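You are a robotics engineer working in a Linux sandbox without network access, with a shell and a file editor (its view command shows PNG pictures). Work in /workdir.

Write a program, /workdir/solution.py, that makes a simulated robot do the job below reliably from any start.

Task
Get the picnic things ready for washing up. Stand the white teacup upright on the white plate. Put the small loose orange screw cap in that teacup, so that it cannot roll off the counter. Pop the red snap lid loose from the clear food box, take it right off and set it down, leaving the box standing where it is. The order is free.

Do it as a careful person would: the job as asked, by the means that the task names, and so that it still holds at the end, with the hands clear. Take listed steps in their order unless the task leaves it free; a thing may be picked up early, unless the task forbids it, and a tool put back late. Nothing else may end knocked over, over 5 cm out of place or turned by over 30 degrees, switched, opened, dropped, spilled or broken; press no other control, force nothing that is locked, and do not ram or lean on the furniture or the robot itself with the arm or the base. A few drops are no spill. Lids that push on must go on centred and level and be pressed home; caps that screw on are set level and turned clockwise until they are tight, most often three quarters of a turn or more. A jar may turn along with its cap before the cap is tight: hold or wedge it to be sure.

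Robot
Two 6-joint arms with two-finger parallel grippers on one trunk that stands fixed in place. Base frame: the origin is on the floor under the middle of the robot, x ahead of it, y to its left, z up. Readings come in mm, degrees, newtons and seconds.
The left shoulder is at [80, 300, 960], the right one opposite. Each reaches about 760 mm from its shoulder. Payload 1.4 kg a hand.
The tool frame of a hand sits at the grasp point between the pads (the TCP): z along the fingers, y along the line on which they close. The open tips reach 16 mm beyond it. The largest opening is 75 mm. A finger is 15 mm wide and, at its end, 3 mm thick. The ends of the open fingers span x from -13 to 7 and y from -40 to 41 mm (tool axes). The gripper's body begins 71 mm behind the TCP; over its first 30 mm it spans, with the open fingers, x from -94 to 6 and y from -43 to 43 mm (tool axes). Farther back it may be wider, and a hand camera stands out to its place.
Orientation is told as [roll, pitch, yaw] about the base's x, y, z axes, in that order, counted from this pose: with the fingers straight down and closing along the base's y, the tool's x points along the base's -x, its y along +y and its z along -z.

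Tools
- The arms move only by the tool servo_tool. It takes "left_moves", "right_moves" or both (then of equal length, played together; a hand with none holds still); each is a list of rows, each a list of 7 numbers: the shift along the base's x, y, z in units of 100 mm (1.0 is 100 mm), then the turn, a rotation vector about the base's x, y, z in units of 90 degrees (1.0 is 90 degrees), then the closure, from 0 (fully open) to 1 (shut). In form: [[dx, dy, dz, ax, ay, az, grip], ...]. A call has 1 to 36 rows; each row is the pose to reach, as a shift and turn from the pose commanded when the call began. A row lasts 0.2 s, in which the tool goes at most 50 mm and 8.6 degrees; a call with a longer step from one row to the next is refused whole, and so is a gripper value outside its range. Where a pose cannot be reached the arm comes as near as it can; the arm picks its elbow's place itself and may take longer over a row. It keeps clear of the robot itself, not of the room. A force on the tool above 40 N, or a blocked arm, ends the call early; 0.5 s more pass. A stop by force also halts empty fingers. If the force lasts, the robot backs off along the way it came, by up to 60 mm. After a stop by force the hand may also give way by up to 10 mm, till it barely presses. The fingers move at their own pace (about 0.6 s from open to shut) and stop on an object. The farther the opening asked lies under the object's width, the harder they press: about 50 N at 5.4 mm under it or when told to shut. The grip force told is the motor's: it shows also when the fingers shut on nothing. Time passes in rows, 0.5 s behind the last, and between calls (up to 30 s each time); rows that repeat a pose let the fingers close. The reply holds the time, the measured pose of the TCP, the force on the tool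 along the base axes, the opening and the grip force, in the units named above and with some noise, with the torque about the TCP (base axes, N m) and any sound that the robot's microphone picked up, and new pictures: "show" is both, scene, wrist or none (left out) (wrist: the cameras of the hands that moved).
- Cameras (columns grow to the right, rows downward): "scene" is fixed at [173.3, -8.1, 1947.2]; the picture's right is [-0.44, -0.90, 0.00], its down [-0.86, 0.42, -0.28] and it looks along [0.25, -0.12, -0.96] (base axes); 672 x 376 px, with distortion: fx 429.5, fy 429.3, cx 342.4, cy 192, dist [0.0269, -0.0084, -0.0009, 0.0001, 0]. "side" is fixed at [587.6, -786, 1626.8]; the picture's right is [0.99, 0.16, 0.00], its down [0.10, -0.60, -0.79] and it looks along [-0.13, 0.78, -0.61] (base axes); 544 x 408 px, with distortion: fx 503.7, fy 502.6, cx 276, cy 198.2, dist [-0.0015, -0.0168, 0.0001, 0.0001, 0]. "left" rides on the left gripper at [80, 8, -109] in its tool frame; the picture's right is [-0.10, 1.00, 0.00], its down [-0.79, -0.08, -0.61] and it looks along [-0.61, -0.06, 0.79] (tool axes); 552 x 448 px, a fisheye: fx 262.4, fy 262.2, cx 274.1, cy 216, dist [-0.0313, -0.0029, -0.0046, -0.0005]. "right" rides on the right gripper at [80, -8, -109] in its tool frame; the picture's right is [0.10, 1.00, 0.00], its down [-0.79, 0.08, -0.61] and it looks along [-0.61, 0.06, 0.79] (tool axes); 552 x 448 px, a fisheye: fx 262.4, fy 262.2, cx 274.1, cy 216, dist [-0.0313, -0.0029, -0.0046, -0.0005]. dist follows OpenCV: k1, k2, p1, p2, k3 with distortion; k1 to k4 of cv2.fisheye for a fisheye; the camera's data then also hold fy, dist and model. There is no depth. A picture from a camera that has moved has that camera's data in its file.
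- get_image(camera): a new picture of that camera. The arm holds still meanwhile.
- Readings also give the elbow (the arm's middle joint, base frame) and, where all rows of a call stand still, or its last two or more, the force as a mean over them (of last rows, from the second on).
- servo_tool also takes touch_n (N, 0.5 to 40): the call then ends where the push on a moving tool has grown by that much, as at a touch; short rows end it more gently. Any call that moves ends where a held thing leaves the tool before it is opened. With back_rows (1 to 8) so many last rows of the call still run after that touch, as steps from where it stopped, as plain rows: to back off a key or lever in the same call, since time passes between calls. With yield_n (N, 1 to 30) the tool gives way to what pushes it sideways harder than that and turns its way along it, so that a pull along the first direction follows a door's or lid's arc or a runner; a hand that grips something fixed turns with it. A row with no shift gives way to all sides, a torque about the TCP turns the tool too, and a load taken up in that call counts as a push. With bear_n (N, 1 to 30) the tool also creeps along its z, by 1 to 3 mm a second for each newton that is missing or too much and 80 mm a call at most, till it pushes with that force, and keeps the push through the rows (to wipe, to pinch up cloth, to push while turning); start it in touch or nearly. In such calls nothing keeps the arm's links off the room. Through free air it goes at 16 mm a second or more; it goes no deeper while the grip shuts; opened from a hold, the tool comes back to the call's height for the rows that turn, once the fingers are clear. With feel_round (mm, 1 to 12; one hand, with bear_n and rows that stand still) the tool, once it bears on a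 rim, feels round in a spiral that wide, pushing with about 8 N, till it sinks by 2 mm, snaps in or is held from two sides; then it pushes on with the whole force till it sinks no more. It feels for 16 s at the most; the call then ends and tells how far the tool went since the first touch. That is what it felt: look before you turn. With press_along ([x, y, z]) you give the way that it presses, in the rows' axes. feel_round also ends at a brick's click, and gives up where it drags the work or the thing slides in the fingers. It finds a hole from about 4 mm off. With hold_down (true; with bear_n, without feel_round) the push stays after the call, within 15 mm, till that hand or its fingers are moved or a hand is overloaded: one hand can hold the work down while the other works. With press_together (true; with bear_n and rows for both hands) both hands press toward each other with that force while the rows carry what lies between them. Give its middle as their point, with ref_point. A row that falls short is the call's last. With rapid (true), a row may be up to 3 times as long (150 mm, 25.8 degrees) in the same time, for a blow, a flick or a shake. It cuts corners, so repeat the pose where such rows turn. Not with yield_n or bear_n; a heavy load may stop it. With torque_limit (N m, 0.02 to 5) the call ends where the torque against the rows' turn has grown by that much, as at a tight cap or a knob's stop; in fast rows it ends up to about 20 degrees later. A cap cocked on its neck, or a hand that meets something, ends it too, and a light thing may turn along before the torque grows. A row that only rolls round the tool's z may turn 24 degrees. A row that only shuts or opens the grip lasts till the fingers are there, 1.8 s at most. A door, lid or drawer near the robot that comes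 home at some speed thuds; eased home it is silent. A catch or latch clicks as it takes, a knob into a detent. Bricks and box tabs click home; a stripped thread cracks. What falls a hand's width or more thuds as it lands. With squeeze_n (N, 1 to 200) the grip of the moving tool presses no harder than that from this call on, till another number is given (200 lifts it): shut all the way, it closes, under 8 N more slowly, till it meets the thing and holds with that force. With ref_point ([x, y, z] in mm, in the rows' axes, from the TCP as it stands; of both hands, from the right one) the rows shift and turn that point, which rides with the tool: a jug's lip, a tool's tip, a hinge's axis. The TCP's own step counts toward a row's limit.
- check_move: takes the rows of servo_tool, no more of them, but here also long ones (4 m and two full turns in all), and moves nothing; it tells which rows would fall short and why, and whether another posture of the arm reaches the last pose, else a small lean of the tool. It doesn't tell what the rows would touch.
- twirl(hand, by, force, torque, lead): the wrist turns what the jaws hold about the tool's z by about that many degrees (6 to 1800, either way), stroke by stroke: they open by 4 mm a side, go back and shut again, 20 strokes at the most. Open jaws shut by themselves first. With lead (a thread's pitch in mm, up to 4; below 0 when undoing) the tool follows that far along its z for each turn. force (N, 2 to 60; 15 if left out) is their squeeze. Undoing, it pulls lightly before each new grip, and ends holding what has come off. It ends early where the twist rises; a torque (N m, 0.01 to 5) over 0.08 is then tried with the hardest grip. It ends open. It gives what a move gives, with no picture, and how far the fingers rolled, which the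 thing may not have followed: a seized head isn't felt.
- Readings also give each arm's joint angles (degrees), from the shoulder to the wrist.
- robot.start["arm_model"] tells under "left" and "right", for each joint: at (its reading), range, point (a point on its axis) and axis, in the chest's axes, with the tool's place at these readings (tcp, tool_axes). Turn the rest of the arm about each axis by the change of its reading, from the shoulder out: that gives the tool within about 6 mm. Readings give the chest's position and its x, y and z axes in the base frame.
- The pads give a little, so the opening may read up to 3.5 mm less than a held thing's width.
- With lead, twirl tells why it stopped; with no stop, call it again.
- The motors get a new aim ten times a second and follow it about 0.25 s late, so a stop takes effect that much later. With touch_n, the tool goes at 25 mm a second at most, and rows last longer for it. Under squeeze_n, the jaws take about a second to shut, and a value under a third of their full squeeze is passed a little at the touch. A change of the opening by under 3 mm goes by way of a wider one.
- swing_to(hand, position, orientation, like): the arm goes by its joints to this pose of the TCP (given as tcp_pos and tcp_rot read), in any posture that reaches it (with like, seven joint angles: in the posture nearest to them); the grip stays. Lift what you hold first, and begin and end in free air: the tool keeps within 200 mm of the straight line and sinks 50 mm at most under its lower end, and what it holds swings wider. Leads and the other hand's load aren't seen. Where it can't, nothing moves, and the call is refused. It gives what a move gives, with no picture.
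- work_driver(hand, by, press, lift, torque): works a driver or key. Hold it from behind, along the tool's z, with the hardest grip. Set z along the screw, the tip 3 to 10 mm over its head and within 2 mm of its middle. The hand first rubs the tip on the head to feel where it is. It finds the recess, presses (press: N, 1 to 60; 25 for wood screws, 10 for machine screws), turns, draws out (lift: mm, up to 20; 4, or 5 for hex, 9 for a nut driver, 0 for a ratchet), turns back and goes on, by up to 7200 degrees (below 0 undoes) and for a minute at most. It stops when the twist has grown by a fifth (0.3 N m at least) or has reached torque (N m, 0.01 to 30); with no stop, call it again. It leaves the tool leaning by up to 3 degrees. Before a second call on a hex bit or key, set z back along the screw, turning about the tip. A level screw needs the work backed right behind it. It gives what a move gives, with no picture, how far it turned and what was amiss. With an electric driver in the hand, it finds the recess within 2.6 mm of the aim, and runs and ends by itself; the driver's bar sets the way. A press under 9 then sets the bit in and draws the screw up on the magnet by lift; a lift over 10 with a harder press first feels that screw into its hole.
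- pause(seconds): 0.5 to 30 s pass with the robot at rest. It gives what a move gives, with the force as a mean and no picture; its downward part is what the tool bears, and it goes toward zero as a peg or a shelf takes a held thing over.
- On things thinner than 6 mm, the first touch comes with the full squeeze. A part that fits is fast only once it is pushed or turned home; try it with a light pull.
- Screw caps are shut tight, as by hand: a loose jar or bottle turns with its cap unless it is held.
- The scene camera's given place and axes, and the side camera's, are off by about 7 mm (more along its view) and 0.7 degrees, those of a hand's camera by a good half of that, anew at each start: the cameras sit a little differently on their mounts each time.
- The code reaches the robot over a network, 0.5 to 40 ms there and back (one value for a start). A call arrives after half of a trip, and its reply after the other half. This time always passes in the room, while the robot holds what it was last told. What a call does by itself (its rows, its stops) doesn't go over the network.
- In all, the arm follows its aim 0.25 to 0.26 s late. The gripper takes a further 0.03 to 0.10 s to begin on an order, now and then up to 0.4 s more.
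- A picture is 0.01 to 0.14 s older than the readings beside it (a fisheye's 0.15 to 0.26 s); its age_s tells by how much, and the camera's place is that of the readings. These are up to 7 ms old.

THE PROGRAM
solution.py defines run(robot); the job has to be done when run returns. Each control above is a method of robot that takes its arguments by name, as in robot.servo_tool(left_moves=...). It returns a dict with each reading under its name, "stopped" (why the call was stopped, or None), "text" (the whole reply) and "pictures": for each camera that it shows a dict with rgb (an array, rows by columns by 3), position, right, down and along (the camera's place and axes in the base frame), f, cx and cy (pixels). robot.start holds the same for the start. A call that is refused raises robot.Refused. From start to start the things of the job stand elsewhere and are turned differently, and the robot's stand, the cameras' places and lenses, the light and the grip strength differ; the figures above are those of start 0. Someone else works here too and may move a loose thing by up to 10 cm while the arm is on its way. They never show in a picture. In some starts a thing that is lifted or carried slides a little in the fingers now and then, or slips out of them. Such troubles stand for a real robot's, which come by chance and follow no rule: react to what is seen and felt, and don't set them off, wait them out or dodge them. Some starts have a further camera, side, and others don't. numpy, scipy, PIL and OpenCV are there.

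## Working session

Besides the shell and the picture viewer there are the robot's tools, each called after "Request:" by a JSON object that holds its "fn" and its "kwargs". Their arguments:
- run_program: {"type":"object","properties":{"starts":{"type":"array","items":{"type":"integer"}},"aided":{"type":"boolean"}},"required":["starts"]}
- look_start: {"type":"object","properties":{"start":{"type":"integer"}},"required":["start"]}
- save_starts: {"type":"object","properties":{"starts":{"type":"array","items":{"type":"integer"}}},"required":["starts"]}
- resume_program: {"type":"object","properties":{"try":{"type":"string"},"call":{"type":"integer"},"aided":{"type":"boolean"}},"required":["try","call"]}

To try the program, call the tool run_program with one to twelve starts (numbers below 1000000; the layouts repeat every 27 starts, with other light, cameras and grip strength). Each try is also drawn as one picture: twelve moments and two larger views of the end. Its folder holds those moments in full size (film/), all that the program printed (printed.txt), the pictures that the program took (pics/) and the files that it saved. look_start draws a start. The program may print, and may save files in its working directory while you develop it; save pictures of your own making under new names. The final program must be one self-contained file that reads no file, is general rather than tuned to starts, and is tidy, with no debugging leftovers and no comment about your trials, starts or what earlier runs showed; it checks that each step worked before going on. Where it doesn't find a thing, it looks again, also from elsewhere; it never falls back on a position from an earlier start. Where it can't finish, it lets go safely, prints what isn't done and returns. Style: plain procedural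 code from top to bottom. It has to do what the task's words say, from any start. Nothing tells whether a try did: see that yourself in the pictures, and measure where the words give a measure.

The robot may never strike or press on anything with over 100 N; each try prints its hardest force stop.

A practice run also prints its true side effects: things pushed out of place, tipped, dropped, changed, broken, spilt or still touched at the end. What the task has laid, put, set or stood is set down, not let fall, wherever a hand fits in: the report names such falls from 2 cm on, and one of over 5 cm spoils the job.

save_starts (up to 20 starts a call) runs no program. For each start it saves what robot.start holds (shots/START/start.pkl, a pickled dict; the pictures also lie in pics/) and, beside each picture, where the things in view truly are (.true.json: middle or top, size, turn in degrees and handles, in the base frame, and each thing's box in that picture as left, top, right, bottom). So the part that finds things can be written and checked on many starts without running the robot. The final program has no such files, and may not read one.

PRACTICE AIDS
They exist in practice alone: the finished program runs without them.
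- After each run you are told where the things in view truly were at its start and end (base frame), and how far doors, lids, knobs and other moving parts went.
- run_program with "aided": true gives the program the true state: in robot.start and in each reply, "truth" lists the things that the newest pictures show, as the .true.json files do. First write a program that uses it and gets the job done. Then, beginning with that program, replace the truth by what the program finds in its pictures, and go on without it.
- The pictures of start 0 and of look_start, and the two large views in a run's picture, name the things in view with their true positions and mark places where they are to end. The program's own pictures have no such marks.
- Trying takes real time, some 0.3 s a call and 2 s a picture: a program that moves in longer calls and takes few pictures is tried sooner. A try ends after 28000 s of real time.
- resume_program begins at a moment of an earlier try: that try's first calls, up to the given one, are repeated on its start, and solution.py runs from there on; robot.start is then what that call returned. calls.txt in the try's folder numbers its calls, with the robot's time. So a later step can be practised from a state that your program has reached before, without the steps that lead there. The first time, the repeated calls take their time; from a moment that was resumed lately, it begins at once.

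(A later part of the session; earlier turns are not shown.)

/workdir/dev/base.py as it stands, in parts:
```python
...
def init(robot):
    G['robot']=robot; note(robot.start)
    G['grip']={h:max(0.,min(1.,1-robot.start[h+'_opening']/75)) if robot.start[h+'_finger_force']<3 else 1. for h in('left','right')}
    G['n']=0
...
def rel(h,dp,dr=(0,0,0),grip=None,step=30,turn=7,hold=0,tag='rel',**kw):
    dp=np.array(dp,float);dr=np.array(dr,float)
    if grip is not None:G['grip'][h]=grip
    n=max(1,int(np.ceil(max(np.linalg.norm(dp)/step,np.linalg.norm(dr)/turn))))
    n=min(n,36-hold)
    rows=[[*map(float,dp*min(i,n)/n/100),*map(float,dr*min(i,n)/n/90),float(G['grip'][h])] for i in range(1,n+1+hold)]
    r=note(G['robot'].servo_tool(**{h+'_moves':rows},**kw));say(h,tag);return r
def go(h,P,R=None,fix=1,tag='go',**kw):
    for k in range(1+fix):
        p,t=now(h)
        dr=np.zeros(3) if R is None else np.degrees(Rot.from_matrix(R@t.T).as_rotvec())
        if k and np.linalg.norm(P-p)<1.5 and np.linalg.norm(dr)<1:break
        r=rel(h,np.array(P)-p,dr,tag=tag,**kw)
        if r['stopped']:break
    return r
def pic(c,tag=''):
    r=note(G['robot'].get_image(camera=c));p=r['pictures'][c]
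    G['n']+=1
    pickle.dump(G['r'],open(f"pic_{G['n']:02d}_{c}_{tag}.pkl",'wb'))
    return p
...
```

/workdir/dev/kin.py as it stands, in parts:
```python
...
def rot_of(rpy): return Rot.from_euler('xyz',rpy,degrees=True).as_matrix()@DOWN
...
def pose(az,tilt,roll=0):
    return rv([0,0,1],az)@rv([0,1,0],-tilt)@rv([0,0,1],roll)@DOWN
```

```bash
cd /workdir; cat > dev/sheet.py <<'E'
import sys,glob,cv2,numpy as np,os
# sheet.py run pattern cols [scale]
run=glob.glob(f'/workdir/runs/{sys.argv[1]}*')[0]
fs=sorted(sum([glob.glob(run+'/'+p) for p in sys.argv[2].split(',')],[]))
cols=int(sys.argv[3]);sc=float(sys.argv[4]) if len(sys.argv)>4 else 1
ims=[]
for f in fs:
    im=cv2.imread(f)
    if f.endswith(('left.png','right.png')): im=im[::-1,::-1].copy()
    im=cv2.resize(im,None,fx=sc,fy=sc,interpolation=cv2.INTER_CUBIC if sc>1 else cv2.INTER_AREA)
    cv2.putText(im,os.path.basename(f),(3,14),0,.5,(0,255,255),1);ims.append(im)
H=max(i.shape[0] for i in ims);W=max(i.shape[1] for i in ims)
rows=(len(ims)+cols-1)//cols
out=np.zeros((H*rows,W*cols,3),np.uint8)
for k,i in enumerate(ims): out[k//cols*H:k//cols*H+i.shape[0],k%cols*W:k%cols*W+i.shape[1]]=i
cv2.imwrite('/workdir/dev/a.png',out);print(len(fs),out.shape)
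E
ls runs/005_start0/pics runs/005_start0/film; python3 dev/sheet.py 005 'pics/0[0-9][1-9]_right.png,pics/0[1-9]0_right.png' 3 1.15
```

```text
runs/005_start0/film:
00_0s.png
01_6s.png
02_6s.png
03_8s.png
04_14s.png
05_14s.png
06_15s.png
07_15s.png
08_21s.png
09_23s.png
10_23s.png
11_23s.png

runs/005_start0/pics:
000_left.json
000_left.png
000_right.json
000_right.png
000_scene.json
000_scene.png
000_side.json
000_side.png
005_right.json
005_right.png
009_right.json
009_right.png
012_right.json
012_right.png
013_scene.json
013_scene.png
014_side.json
014_side.png
017_right.json
017_right.png
020_right.json
020_right.png
024_right.json
024_right.png
025_scene.json
025_scene.png
026_side.json
026_side.png
034_right.json
034_right.png
035_scene.json
035_scene.png
036_side.json
036_side.png
7 (1545, 1905, 3)
```

View /workdir/dev/a.png

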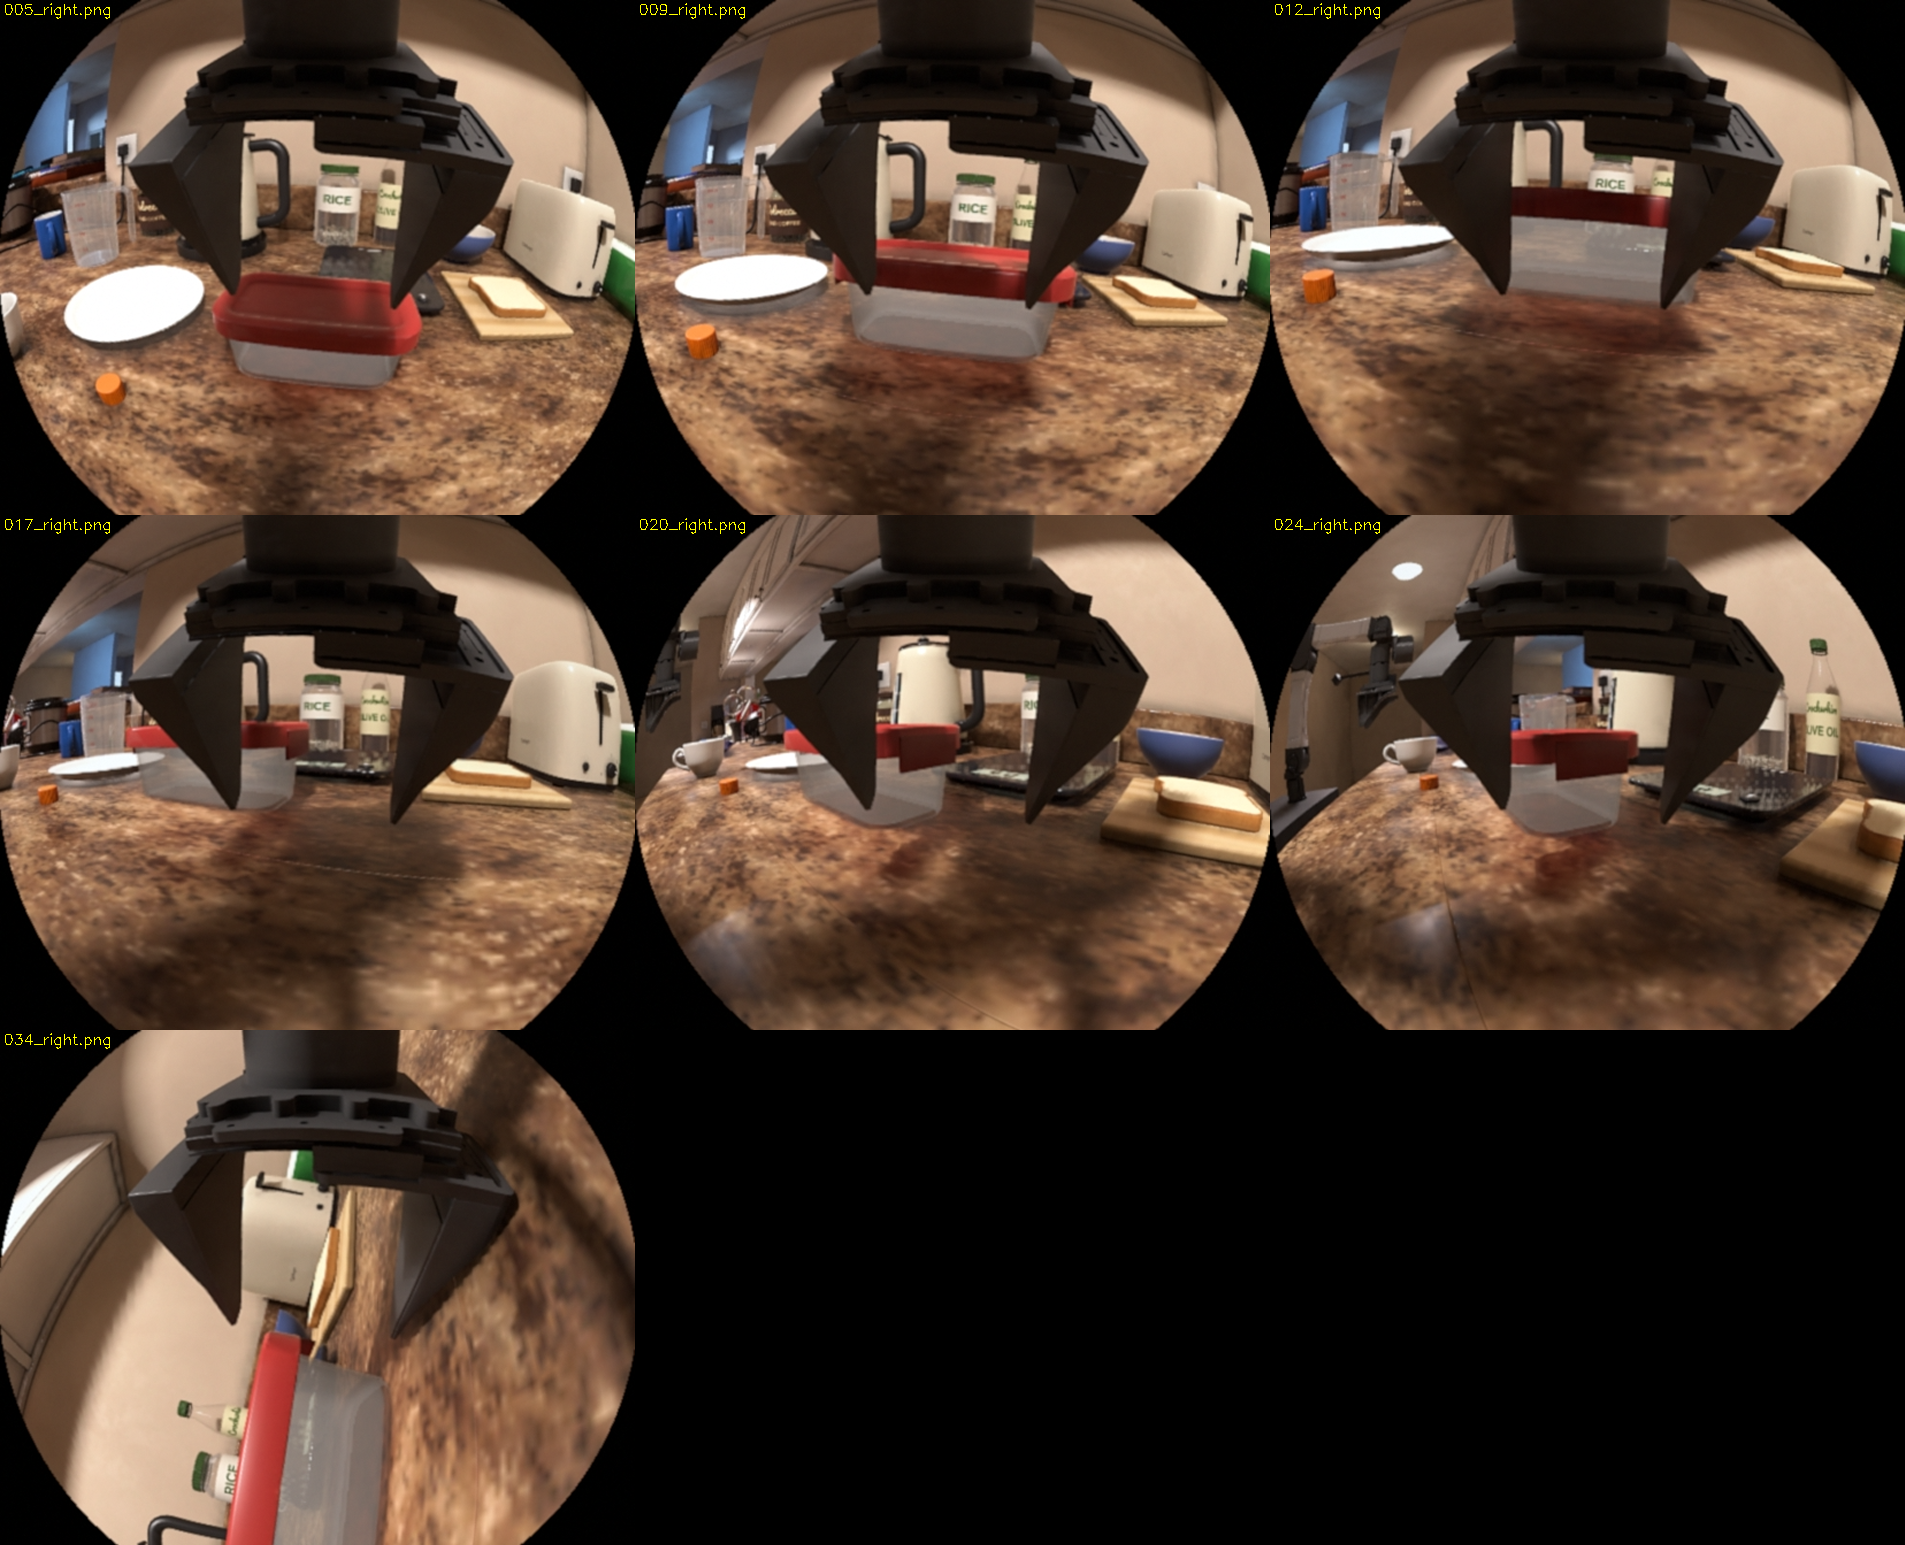

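View /workdir/runs/005_start0/film.png

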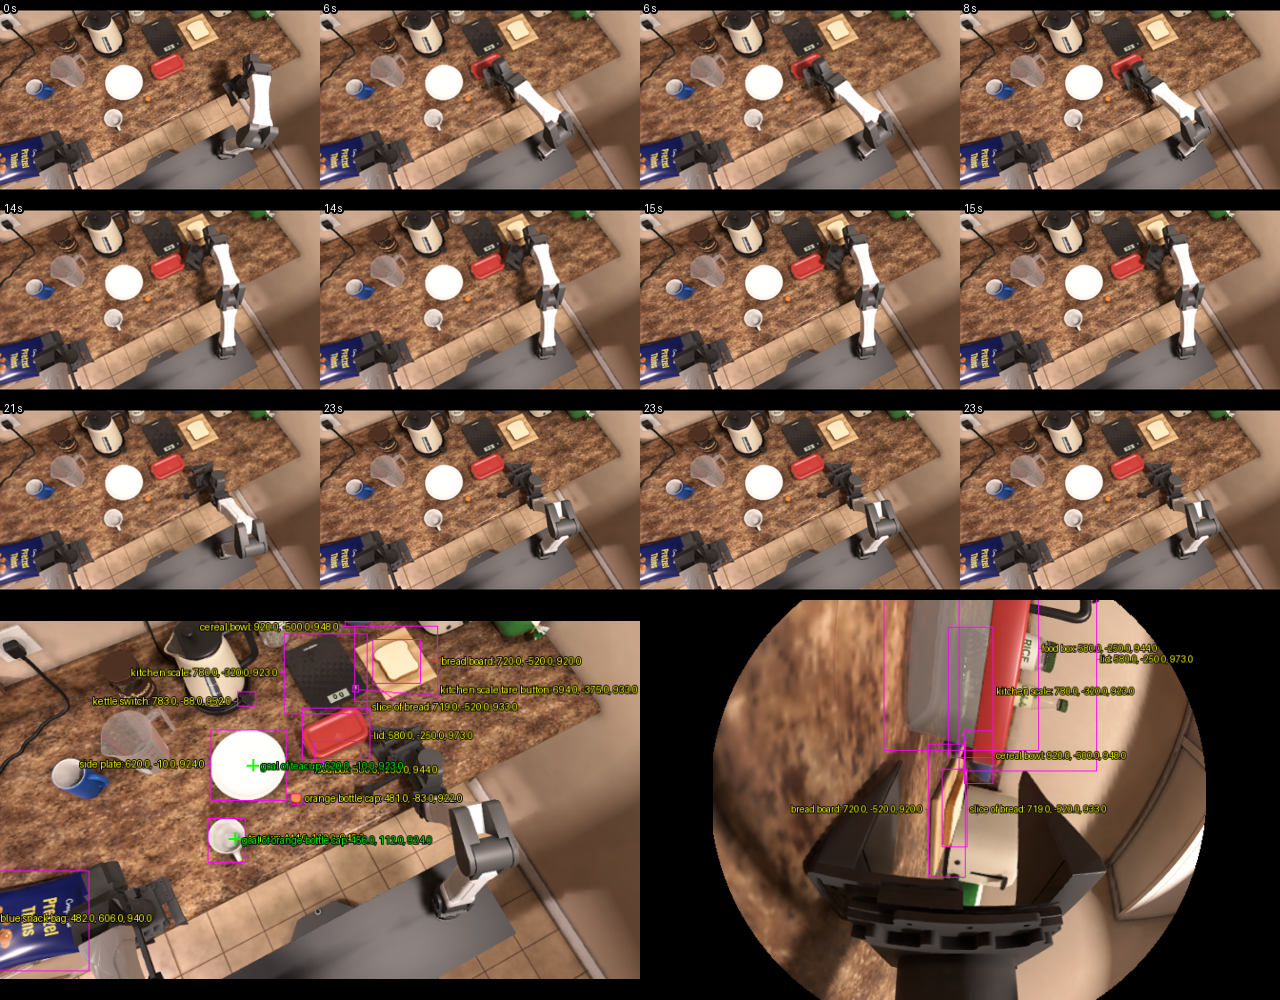

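```bash
cd /workdir; cat > dev/cam.py <<'E'
import numpy as np, cv2
def axes(c): return np.array([c['right'],c['down'],c['along']],float)
def project(c,P):
    P=np.asarray(P,float);v=(P-np.array(c['position']))@axes(c).T
    k=c.get('dist',[0]*5)
    if c.get('model')=='fisheye':
        r=np.hypot(v[...,0],v[...,1])+1e-9;t=np.arctan2(r,v[...,2])
        s=t*(1+k[0]*t**2+k[1]*t**4+k[2]*t**6+k[3]*t**8)/r
        x,y=v[...,0]*s,v[...,1]*s
    else:
        a,b=v[...,0]/v[...,2],v[...,1]/v[...,2];r2=a*a+b*b
        s=1+k[0]*r2+k[1]*r2**2+k[4]*r2**3
        x=a*s+2*k[2]*a*b+k[3]*(r2+2*a*a);y=b*s+k[2]*(r2+2*b*b)+2*k[3]*a*b
    return np.stack([c['cx']+c['f']*x,c['cy']+c.get('fy',c['f'])*y],-1)
def rays(c,px):
    px=np.asarray(px,float).reshape(-1,1,2)
    K=np.array([[c['f'],0,c['cx']],[0,c.get('fy',c['f']),c['cy']],[0,0,1]])
    if c.get('model')=='fisheye':
        x=(px[:,0]-K[:2,2])/np.diag(K)[:2];d=np.linalg.norm(x,axis=1)+1e-9;t=d.copy();k=c['dist']
        for i in range(12): t=d/(1+k[0]*t**2+k[1]*t**4+k[2]*t**6+k[3]*t**8)
        v=np.c_[x/d[:,None]*np.sin(t)[:,None],np.cos(t)]
    else:
        x=cv2.undistortPoints(px,K,np.array(c['dist'],float))[:,0];v=np.c_[x,np.ones(len(x))];v/=np.linalg.norm(v,axis=1)[:,None]
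    return v@axes(c)
def on_plane(c,px,z):
    v=rays(c,px);return np.array(c['position'])+v*((z-c['position'][2])/v[:,2])[:,None]
E
python3 - <<'E'
import sys;sys.path.insert(0,'/workdir/dev')
from kin import *
from cam import *
import pickle,glob
ims=[]
for f in sorted(glob.glob('/workdir/runs/005_start0/pic_*right*.pkl')):
    r=pickle.load(open(f,'rb'));c=r['pictures']['right']
    P,T=np.array(r['right_tcp_pos']),rot_of(r['right_tcp_rot'])
    print(f[-18:],(c['position']-P)@T,(axes(c)@T).round(3).tolist())
    # perspective view at box
    C=np.array(c['position']);tgt=np.array([580,-280,950.]);z=tgt-C;D=np.linalg.norm(z);z/=D;x=np.cross(z,[0,0,1]);x/=np.linalg.norm(x);y=np.cross(z,x)
    u,v=np.meshgrid(np.arange(900)-450,np.arange(450)-225);F=D*4
    m=project(c,C+u[...,None]*x+v[...,None]*y+F*z).astype(np.float32)
    im=cv2.remap(c['rgb'][:,:,::-1].copy(),m[...,0],m[...,1],cv2.INTER_CUBIC)
    im=(255*(im/255)**.7).astype(np.uint8)
    def pp(p):
        d=np.array(p)-C;return (int(450+F*(d@x)/(d@z)),int(225+F*(d@y)/(d@z)))
    for zz,a,b in((965,49,85),(982,49,85),(914,45,81)):
        pts=np.array([pp([580+i*a,-250+j*b,zz]) for i,j in((1,1),(1,-1),(-1,-1),(-1,1))]);cv2.polylines(im,[pts],True,(0,255,0),1)
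    ims.append(im)
ims=ims[1:]
cv2.imwrite('/workdir/dev/a.png',np.vstack([np.hstack(ims[i*2:i*2+2]) for i in range(3)]))
E
```

```text
/pic_01_right_.pkl [  79.90918362   -8.22904798 -110.21553948] [[0.099, 0.995, -0.0], [-0.787, 0.078, -0.612], [-0.609, 0.061, 0.791]]
/pic_02_right_.pkl [  79.81886019   -7.83090817 -110.07977305] [[0.099, 0.995, 0.0], [-0.787, 0.078, -0.612], [-0.609, 0.06, 0.791]]
/pic_03_right_.pkl [  79.81213347   -8.09177631 -109.87272868] [[0.1, 0.995, -0.0], [-0.787, 0.079, -0.611], [-0.608, 0.061, 0.791]]
/pic_06_right_.pkl [  79.48613921   -7.81441839 -110.25977752] [[0.1, 0.995, -0.0], [-0.788, 0.079, -0.611], [-0.608, 0.061, 0.792]]
/pic_07_right_.pkl [  79.64922515   -7.68654366 -109.8142886 ] [[0.098, 0.995, -0.0], [-0.788, 0.077, -0.611], [-0.608, 0.06, 0.792]]
/pic_08_right_.pkl [  79.6228562    -7.70330154 -110.20539876] [[0.098, 0.995, -0.0], [-0.788, 0.077, -0.61], [-0.607, 0.06, 0.792]]
/pic_11_right_.pkl [  79.86938226   -7.25875631 -109.69030146] [[0.1, 0.995, 0.0], [-0.787, 0.079, -0.611], [-0.608, 0.061, 0.791]]
```

View /workdir/dev/a.png

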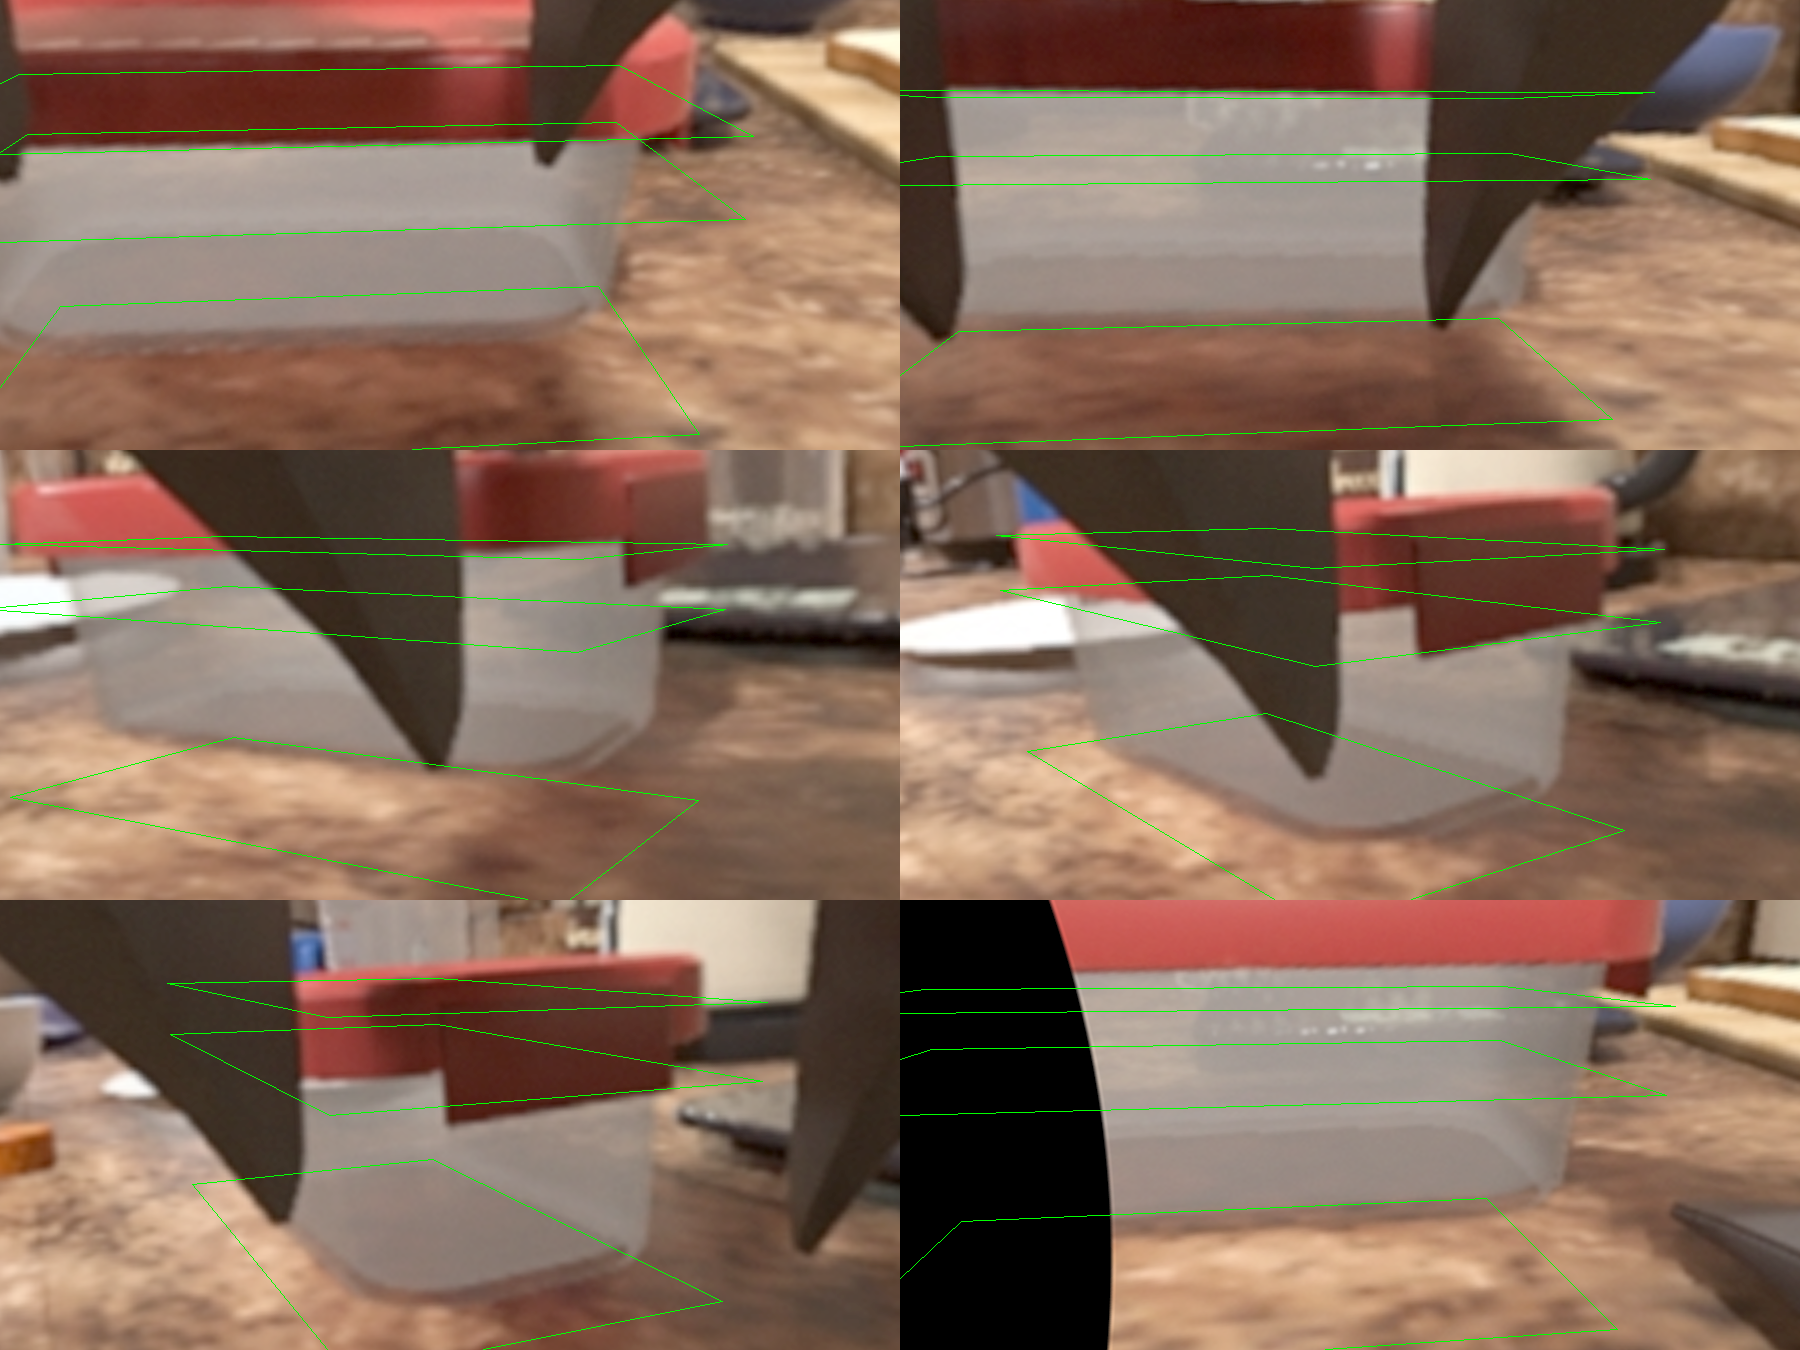

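```bash
cd /workdir; cat > dev/reg.py <<'E'
COUNTER=914.
CELL=2.
MAP_X=np.arange(300,900,CELL);MAP_Y=np.arange(-760,560,CELL)
def grain(gray,valid):
    """Band-passed log brightness: the counter's pattern without light and shade."""
    w=valid.astype(np.float32);g=np.log(gray+8)*w
    fine=cv2.GaussianBlur(g,(0,0),.7)/(cv2.GaussianBlur(w,(0,0),.7)+1e-4)
    broad=cv2.GaussianBlur(g,(0,0),4)/(cv2.GaussianBlur(w,(0,0),4)+1e-4)
    return np.clip(fine-broad,-.5,.5)*w
def top_view(c,z,xs,ys,img=None):
    X,Y=np.meshgrid(xs,ys,indexing='ij')
    m=project(c,np.dstack([X,Y,np.full_like(X,z)])).astype(np.float32)
    img=c['rgb'] if img is None else img
    h,w=img.shape[:2]
    ok=(m[...,0]>1)&(m[...,0]<w-2)&(m[...,1]>1)&(m[...,1]<h-2)
    if c.get('model')=='fisheye': ok&=np.hypot(m[...,0]-c['cx'],m[...,1]-c['cy'])<262
    return cv2.remap(img,m[...,0],m[...,1],cv2.INTER_LINEAR),ok
def gray_of(c): return c['rgb'].astype(np.float32).mean(2)
def counter_map(c):
    g,ok=top_view(c,COUNTER,MAP_X,MAP_Y,gray_of(c))
    return grain(g,ok)
def moved(c,d):
    """The camera turned about itself by d[:3] (radians) and shifted by d[3:]."""
    A=axes(c)@Rot.from_rotvec(d[:3]).as_matrix().T
    return {**c,'position':np.array(c['position'])+d[3:],'right':A[0],'down':A[1],'along':A[2]}
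def matches(ref,c,search,half=11):
    C=c['position'];span=min(330,3.5*(C[2]-COUNTER)+60)
    ix=np.nonzero(abs(MAP_X-C[0])<span)[0];iy=np.nonzero(abs(MAP_Y-C[1])<span)[0]
    if len(ix)<30 or len(iy)<30: return np.zeros((0,3)),np.zeros((0,2)),np.zeros(0)
    xs=np.repeat(MAP_X[ix],2)+np.tile([-CELL/4,CELL/4],len(ix));ys=np.repeat(MAP_Y[iy],2)+np.tile([-CELL/4,CELL/4],len(iy))
    g,ok=top_view(c,COUNTER,xs,ys,gray_of(c))
    g=cv2.resize(cv2.GaussianBlur(g,(0,0),1.5),(len(iy),len(ix)),interpolation=cv2.INTER_AREA);ok=ok[::2,::2]&ok[1::2,1::2]
    g=grain(g,ok);P=[];Q=[];S=[]
    for i in range(half,len(ix)-half,half):
        for j in range(half,len(iy)-half,half):
            if ok[i-half:i+half+1,j-half:j+half+1].mean()<.9: continue
            t=g[i-half:i+half+1,j-half:j+half+1]
            I,J=ix[i],iy[j];a0,b0=max(0,I-half-search),max(0,J-half-search)
            win=ref[a0:I+half+search+1,b0:J+half+search+1]
            if t.std()<.02: continue
            s=cv2.matchTemplate(win,t,cv2.TM_CCOEFF_NORMED)
            a,b=np.unravel_index(s.argmax(),s.shape)
            if s[a,b]<.5 or a in(0,s.shape[0]-1) or b in(0,s.shape[1]-1): continue
            da=.5*(s[a-1,b]-s[a+1,b])/(s[a-1,b]-2*s[a,b]+s[a+1,b]-1e-9);db=.5*(s[a,b-1]-s[a,b+1])/(s[a,b-1]-2*s[a,b]+s[a,b+1]-1e-9)
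            P.append([MAP_X[0]+CELL*(a0+half+a+da),MAP_Y[0]+CELL*(b0+half+b+db),COUNTER]);Q.append([MAP_X[I],MAP_Y[J],COUNTER]);S.append(s[a,b])
    return np.array(P).reshape(-1,3),np.array(Q).reshape(-1,3),np.array(S)
def register(ref,c,verbose=False):
    good=0
    for search,tol in((22,5),(8,3),(4,1.5),(3,1.2)):
        P,Q,S=matches(ref,c,search)
        if len(P)<8: return c,0
        H,inl=cv2.findHomography(Q[:,:2]-c['position'][:2],P[:,:2]-c['position'][:2],cv2.RANSAC,tol,maxIters=3000)
        if H is None or inl.sum()<8: return c,0
        keep=inl[:,0]>0;P,V=P[keep],Q[keep]-c['position']
        def miss(d):
            C=c['position']+d[3:];v=V@Rot.from_rotvec(d[:3]).as_matrix().T
            return np.r_[(C+v*((COUNTER-C[2])/v[:,2])[:,None]-P)[:,:2].ravel(),d[:3]*5,d[3:]*.02]
        f=least_squares(miss,np.zeros(6),loss='soft_l1',x_scale=[.01]*3+[1]*3)
        c=moved(c,f.x);e=np.linalg.norm(f.fun[:-6].reshape(-1,2),axis=1);good=int((e<1.5).sum())
        if verbose:print('   ',len(keep),keep.sum(),good,np.median(e).round(2),np.degrees(f.x[:3]).round(2),f.x[3:].round(1))
    return c,good
E
cat > dev/t1.py <<'E'
exec(open('/workdir/dev/kin.py').read());exec(open('/workdir/dev/cam.py').read());exec(open('/workdir/dev/reg.py').read())
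import pickle,glob,time
st=pickle.load(open('/workdir/shots/0/start.pkl','rb'))
ref=counter_map(st['pictures']['scene']);ref2=counter_map(st['pictures']['side'])
cs=[st['pictures']['left'],st['pictures']['right']]+[pickle.load(open(f,'rb'))['pictures']['right'] for f in sorted(glob.glob('/workdir/runs/005_start0/pic_*right*.pkl'))]
for c in cs:
  for R in (ref,ref2):
    t=time.time();c2,n=register(R,c,R is ref)
    print(c['position'],n,(c2['position']-c['position']).round(1),np.degrees(Rot.from_matrix(axes(c2).T@axes(c)).as_rotvec()).round(2),round(time.time()-t,2))
cv2.imwrite('/workdir/dev/a.png',np.vstack([128+400*ref,128+400*ref2]).clip(0,255).astype(np.uint8))
E
python3 dev/t1.py
```

```text
    149 74 67 0.66 [-2.23 -1.21  2.45] [ 0.7  3.3 -5. ]
    96 71 66 0.27 [-0.05 -0.24  0.05] [-1.1  0.1 -1.1]
    87 67 66 0.22 [ 0.02 -0.07  0.06] [-0.6 -0.2 -0.1]
    83 63 63 0.19 [-0.05 -0.   -0.04] [ 0.2  0.4 -0.2]
[ 225.8  308.6 1141.4] 63 [-0.7  3.5 -6.4] [-2.32 -1.52  2.51] 0.32
[ 225.8  308.6 1141.4] 48 [ -3.5 -17.   -9. ] [-2.24 -1.5   2.05] 0.29
    79 49 43 0.5 [3.71 3.13 1.28] [24.9 10.7 -3.5]
    61 53 52 0.3 [ 0.22 -0.17  0.26] [ 0.7 -1.9 -1.7]
    51 48 48 0.27 [ 0.03 -0.05 -0.03] [-0.   0.  -0.4]
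    51 46 46 0.23 [-0.08  0.06 -0.08] [-0.1  0.6  0.5]
[ 158.9 -470.6 1142.3] 46 [25.4  9.5 -5.2] [3.88 2.97 1.43] 0.26
[ 158.9 -470.6 1142.3] 20 [14.4 -4.9 -6.6] [3.98 2.85 1.1 ] 0.25
    207 163 145 0.66 [-0.02  4.29  1.67] [14.3 -0.7 -4.7]
    180 145 133 0.21 [-0.11  0.26 -0.05] [0.8 0.5 0.6]
    166 134 134 0.17 [ 0.   -0.04  0.01] [-0.2  0.  -0.1]
    162 130 130 0.15 [ 0.01 -0.03  0.01] [-0.1 -0.  -0. ]
[ 352.  -257.3 1103.4] 130 [14.8 -0.2 -4.2] [-0.11  4.49  1.64] 0.39
[ 352.  -257.3 1103.4] 66 [  5.7 -15.4  -5. ] [-0.16  4.59  1.23] 0.36
    144 94 64 1.16 [-0.29  3.97  1.47] [15.9  1.  -6.5]
    152 131 116 0.33 [-0.04  0.65 -0.02] [1.2 0.1 1.2]
    135 115 114 0.21 [ 0.01 -0.02  0.03] [-0.  -0.1 -0.1]
    130 113 112 0.19 [ 0.01 -0.    0.01] [-0. -0.  0.]
[ 355.1 -257.3 1022.1] 112 [17.   1.  -5.3] [-0.31  4.6   1.49] 0.4
[ 355.1 -257.3 1022.1] 60 [  7.8 -14.8  -5.4] [-0.26  4.79  1.25] 0.42
    70 29 13 1.57 [-0.69  3.61  1.77] [13.8  2.3 -5.7]
    105 99 96 0.32 [0.19 0.98 0.01] [1.4 0.  1.1]
    100 90 90 0.21 [-0.    0.08  0.01] [-0.  -0.1  0.2]
    102 91 91 0.24 [0.   0.01 0.02] [ 0. -0.  0.]
[ 364.9 -258.3  979. ] 91 [15.1  2.3 -4.3] [-0.48  4.69  1.83] 0.35
[ 364.9 -258.3  979. ] 56 [  5.7 -13.4  -4.6] [-0.45  4.7   1.46] 0.42
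    89 53 31 1.39 [0.8  3.93 0.78] [14.4 10.6 -5. ]
    141 129 124 0.37 [0.64 0.57 0.58] [ 4.1  1.1 -2.3]
    142 126 126 0.23 [ 0.02 -0.02  0.02] [ 0.1 -0.  -0.1]
    140 125 125 0.24 [ 0. -0.  0.] [ 0. -0. -0.]
[ 349.3 -411.8  991. ] 125 [18.6 11.7 -7.5] [1.44 4.48 1.4 ] 0.51
[ 349.3 -411.8  991. ] 61 [ 8.  -3.3 -7.7] [1.46 4.51 1.  ] 0.39
    155 83 63 0.83 [1.76 3.82 1.52] [18.9 15.9 -6.4]
    105 84 80 0.28 [0.1  0.3  0.09] [ 0.8  0.2 -0.5]
    89 79 78 0.24 [ 0.01 -0.03 -0.01] [-0.1  0.  -0.1]
    85 77 77 0.22 [ 0.01 -0.   -0.  ] [ 0. -0. -0.]
[ 435.1 -471.9  994.3] 77 [19.6 16.1 -6.9] [1.89 4.08 1.59] 0.46
[ 435.1 -471.9  994.3] 44 [ 8.3  0.6 -7.3] [1.92 4.01 1.21] 0.44
    142 75 58 0.8 [1.89 3.79 1.16] [17.2 16.8 -7.7]
    110 84 79 0.23 [0.04 0.15 0.  ] [ 0.3 -0.3 -0.1]
    97 80 80 0.19 [-0.01  0.04  0.02] [ 0.2 -0.1  0.1]
    94 79 79 0.2 [-0.01  0.01  0.  ] [ 0.  -0.1  0.1]
[ 481.3 -489.2  993.8] 79 [17.7 16.3 -7.6] [1.91 4.   1.19] 0.49
[ 481.3 -489.2  993.8] 49 [ 6.   0.7 -8.1] [1.96 3.99 0.76] 0.43
    68 9 4 1.67 [ 1.61 -0.72  7.95] [  2.9 -13.5  -3.7]
[ 396.5 -255.   991.3] 0 [  2.9 -13.5  -3.7] [ 1.61 -0.72  7.95] 0.26
[ 396.5 -255.   991.3] 0 [0. 0. 0.] [ 0.  0. -0.] 0.08
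```

```bash
cd /workdir; cat > dev/t2.py <<'E'
exec(open('/workdir/dev/kin.py').read());exec(open('/workdir/dev/cam.py').read());exec(open('/workdir/dev/reg.py').read())
import pickle,glob,time
ims=[]
for s in (0,1,12):
  st=pickle.load(open(f'/workdir/shots/{s}/start.pkl','rb'))
  row=[]
  for h in('left','right'):
    c=st['pictures'][h];P,T=np.array(st[h+'_tcp_pos']),rot_of(st[h+'_tcp_rot'])
    print(s,h,c['f'],c['cx'],c['cy'],c['dist'],c['rgb'].shape,((c['position']-P)@T).round(1))
    im=c['rgb'][160:400,90:470,::-1];im=(255*(im/255)**.6).astype(np.uint8);im=cv2.resize(im,None,fx=2.5,fy=2.5,interpolation=cv2.INTER_CUBIC)
    for sg in(-1,1):
      for x,z in((0,0),(7,16),(-7,16),(7,-30),(6,-71),(-13,0)):
        p=(project(c,P+T@[x,sg*37.5,z])-[90,160]+.5)*2.5;cv2.circle(im,tuple(p.astype(int)),2,(0,255,0),-1)
    row.append(im)
  ims.append(np.hstack(row))
cv2.imwrite('/workdir/dev/a.png',np.vstack(ims))
E
python3 dev/t2.py
```

```text
0 left 262.4 274.1 216.0 [-0.0313 -0.0029 -0.0046 -0.0005] (448, 552, 3) [  80.     8.  -109.6]
0 right 262.4 274.1 216.0 [-0.0313 -0.0029 -0.0046 -0.0005] (448, 552, 3) [  80.4   -7.8 -110.1]
1 left 262.4 274.1 216.0 [-0.0313 -0.0029 -0.0046 -0.0005] (448, 552, 3) [  80.4    7.7 -109.8]
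1 right 262.4 274.1 216.0 [-0.0313 -0.0029 -0.0046 -0.0005] (448, 552, 3) [  80.    -7.7 -110.5]
12 left 262.4 274.1 216.0 [-0.0313 -0.0029 -0.0046 -0.0005] (448, 552, 3) [  80.4    7.6 -109.6]
12 right 262.4 274.1 216.0 [-0.0313 -0.0029 -0.0046 -0.0005] (448, 552, 3) [  79.4   -7.6 -110.1]
```

View /workdir/dev/a.png

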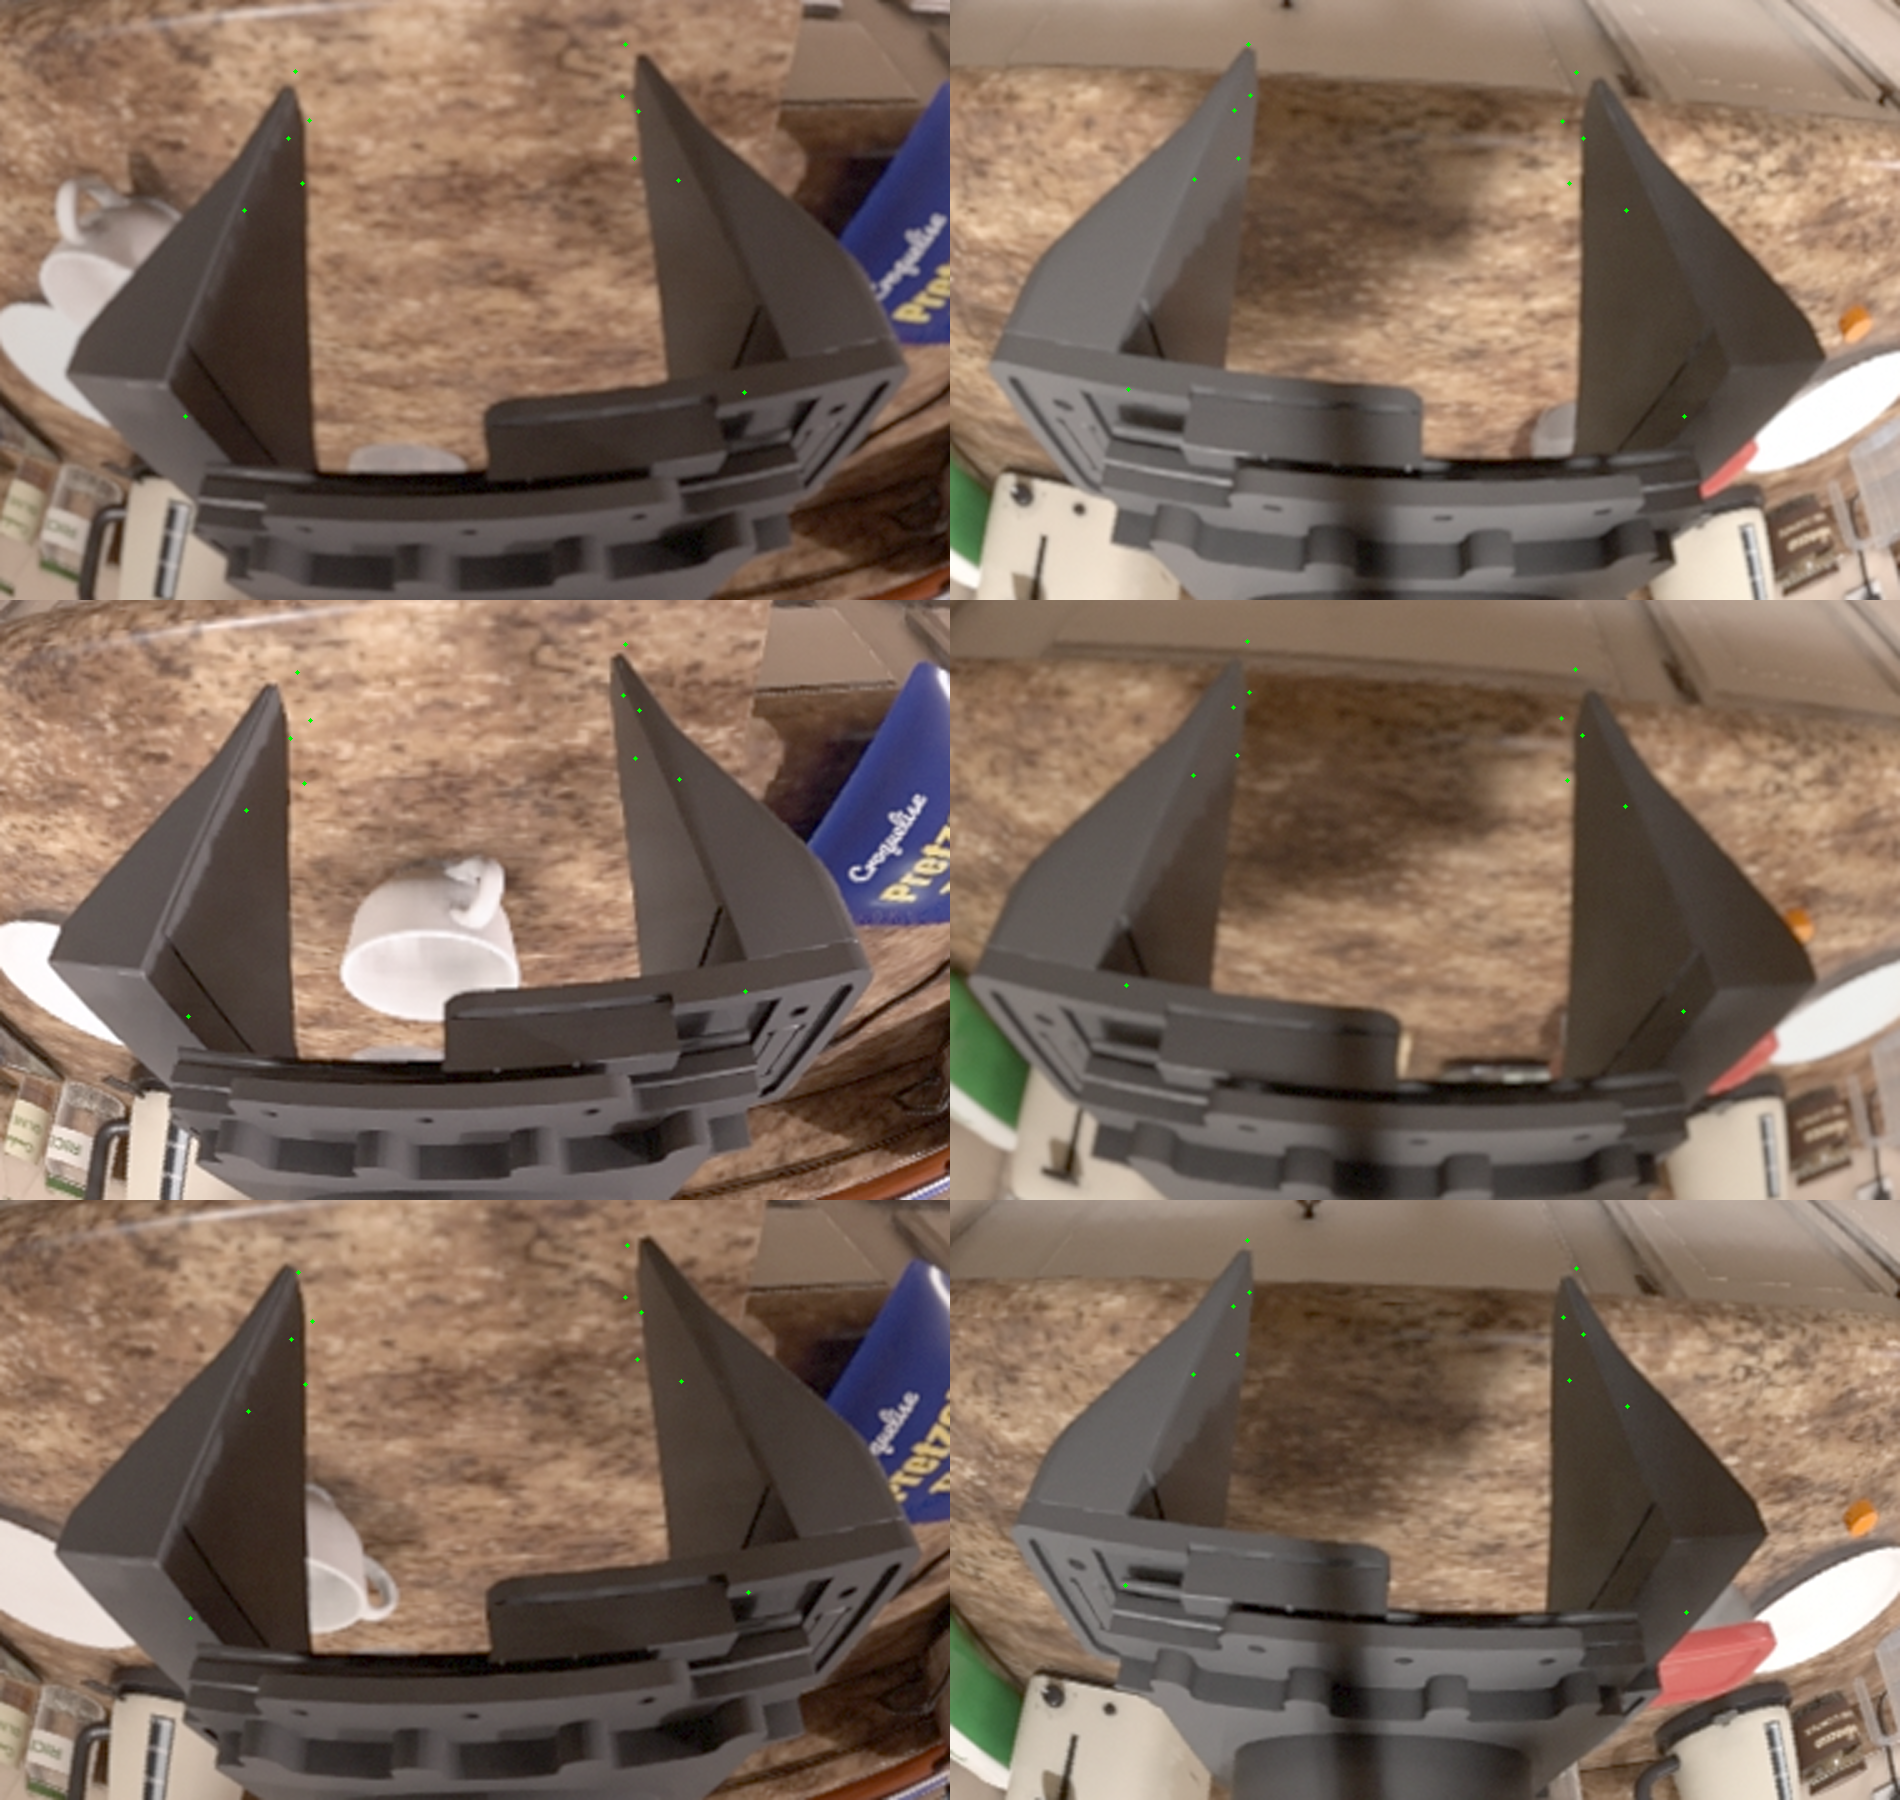

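```bash
cd /workdir; cat > dev/e2.py <<'E'
def run(robot):
    init(robot)
    for h,s in(('left',1),('right',-1)):
        go(h,[330,s*330,1075],pose(0,15),fix=0)
        go(h,[440,s*300,1090],pose(0,25),fix=0); pic(h,'o75')
        for g,n in((1/3,50),(2/3,25),(1,0)):
            rel(h,[0,0,0],grip=g,hold=3);pic(h,f'o{n}')
        for P,az,ti,ro in(([500,260,1040],0,40,0),([520,150,1050],-20,40,0),([560,0,1050],-32,48,0),([470,80,1030],-30,25,0),([430,50,1020],-60,25,0),([430,100,1030],10,25,0),
                          ([470,250,1040],0,35,45),([480,250,1040],0,60,90),([490,250,1030],0,75,90),([490,250,1040],0,60,0),([490,250,1040],0,60,-90),([490,250,1030],0,75,-90),([400,300,1070],0,25,0)):
            go(h,[P[0],s*P[1],P[2]],pose(s*az,ti,s*ro),fix=0,grip=0);pic(h)
        go(h,[300,s*400,1075],pose(0,10),fix=0)
E
cat dev/kin.py dev/base.py dev/e2.py > solution.py
```

```text
(no output)
```

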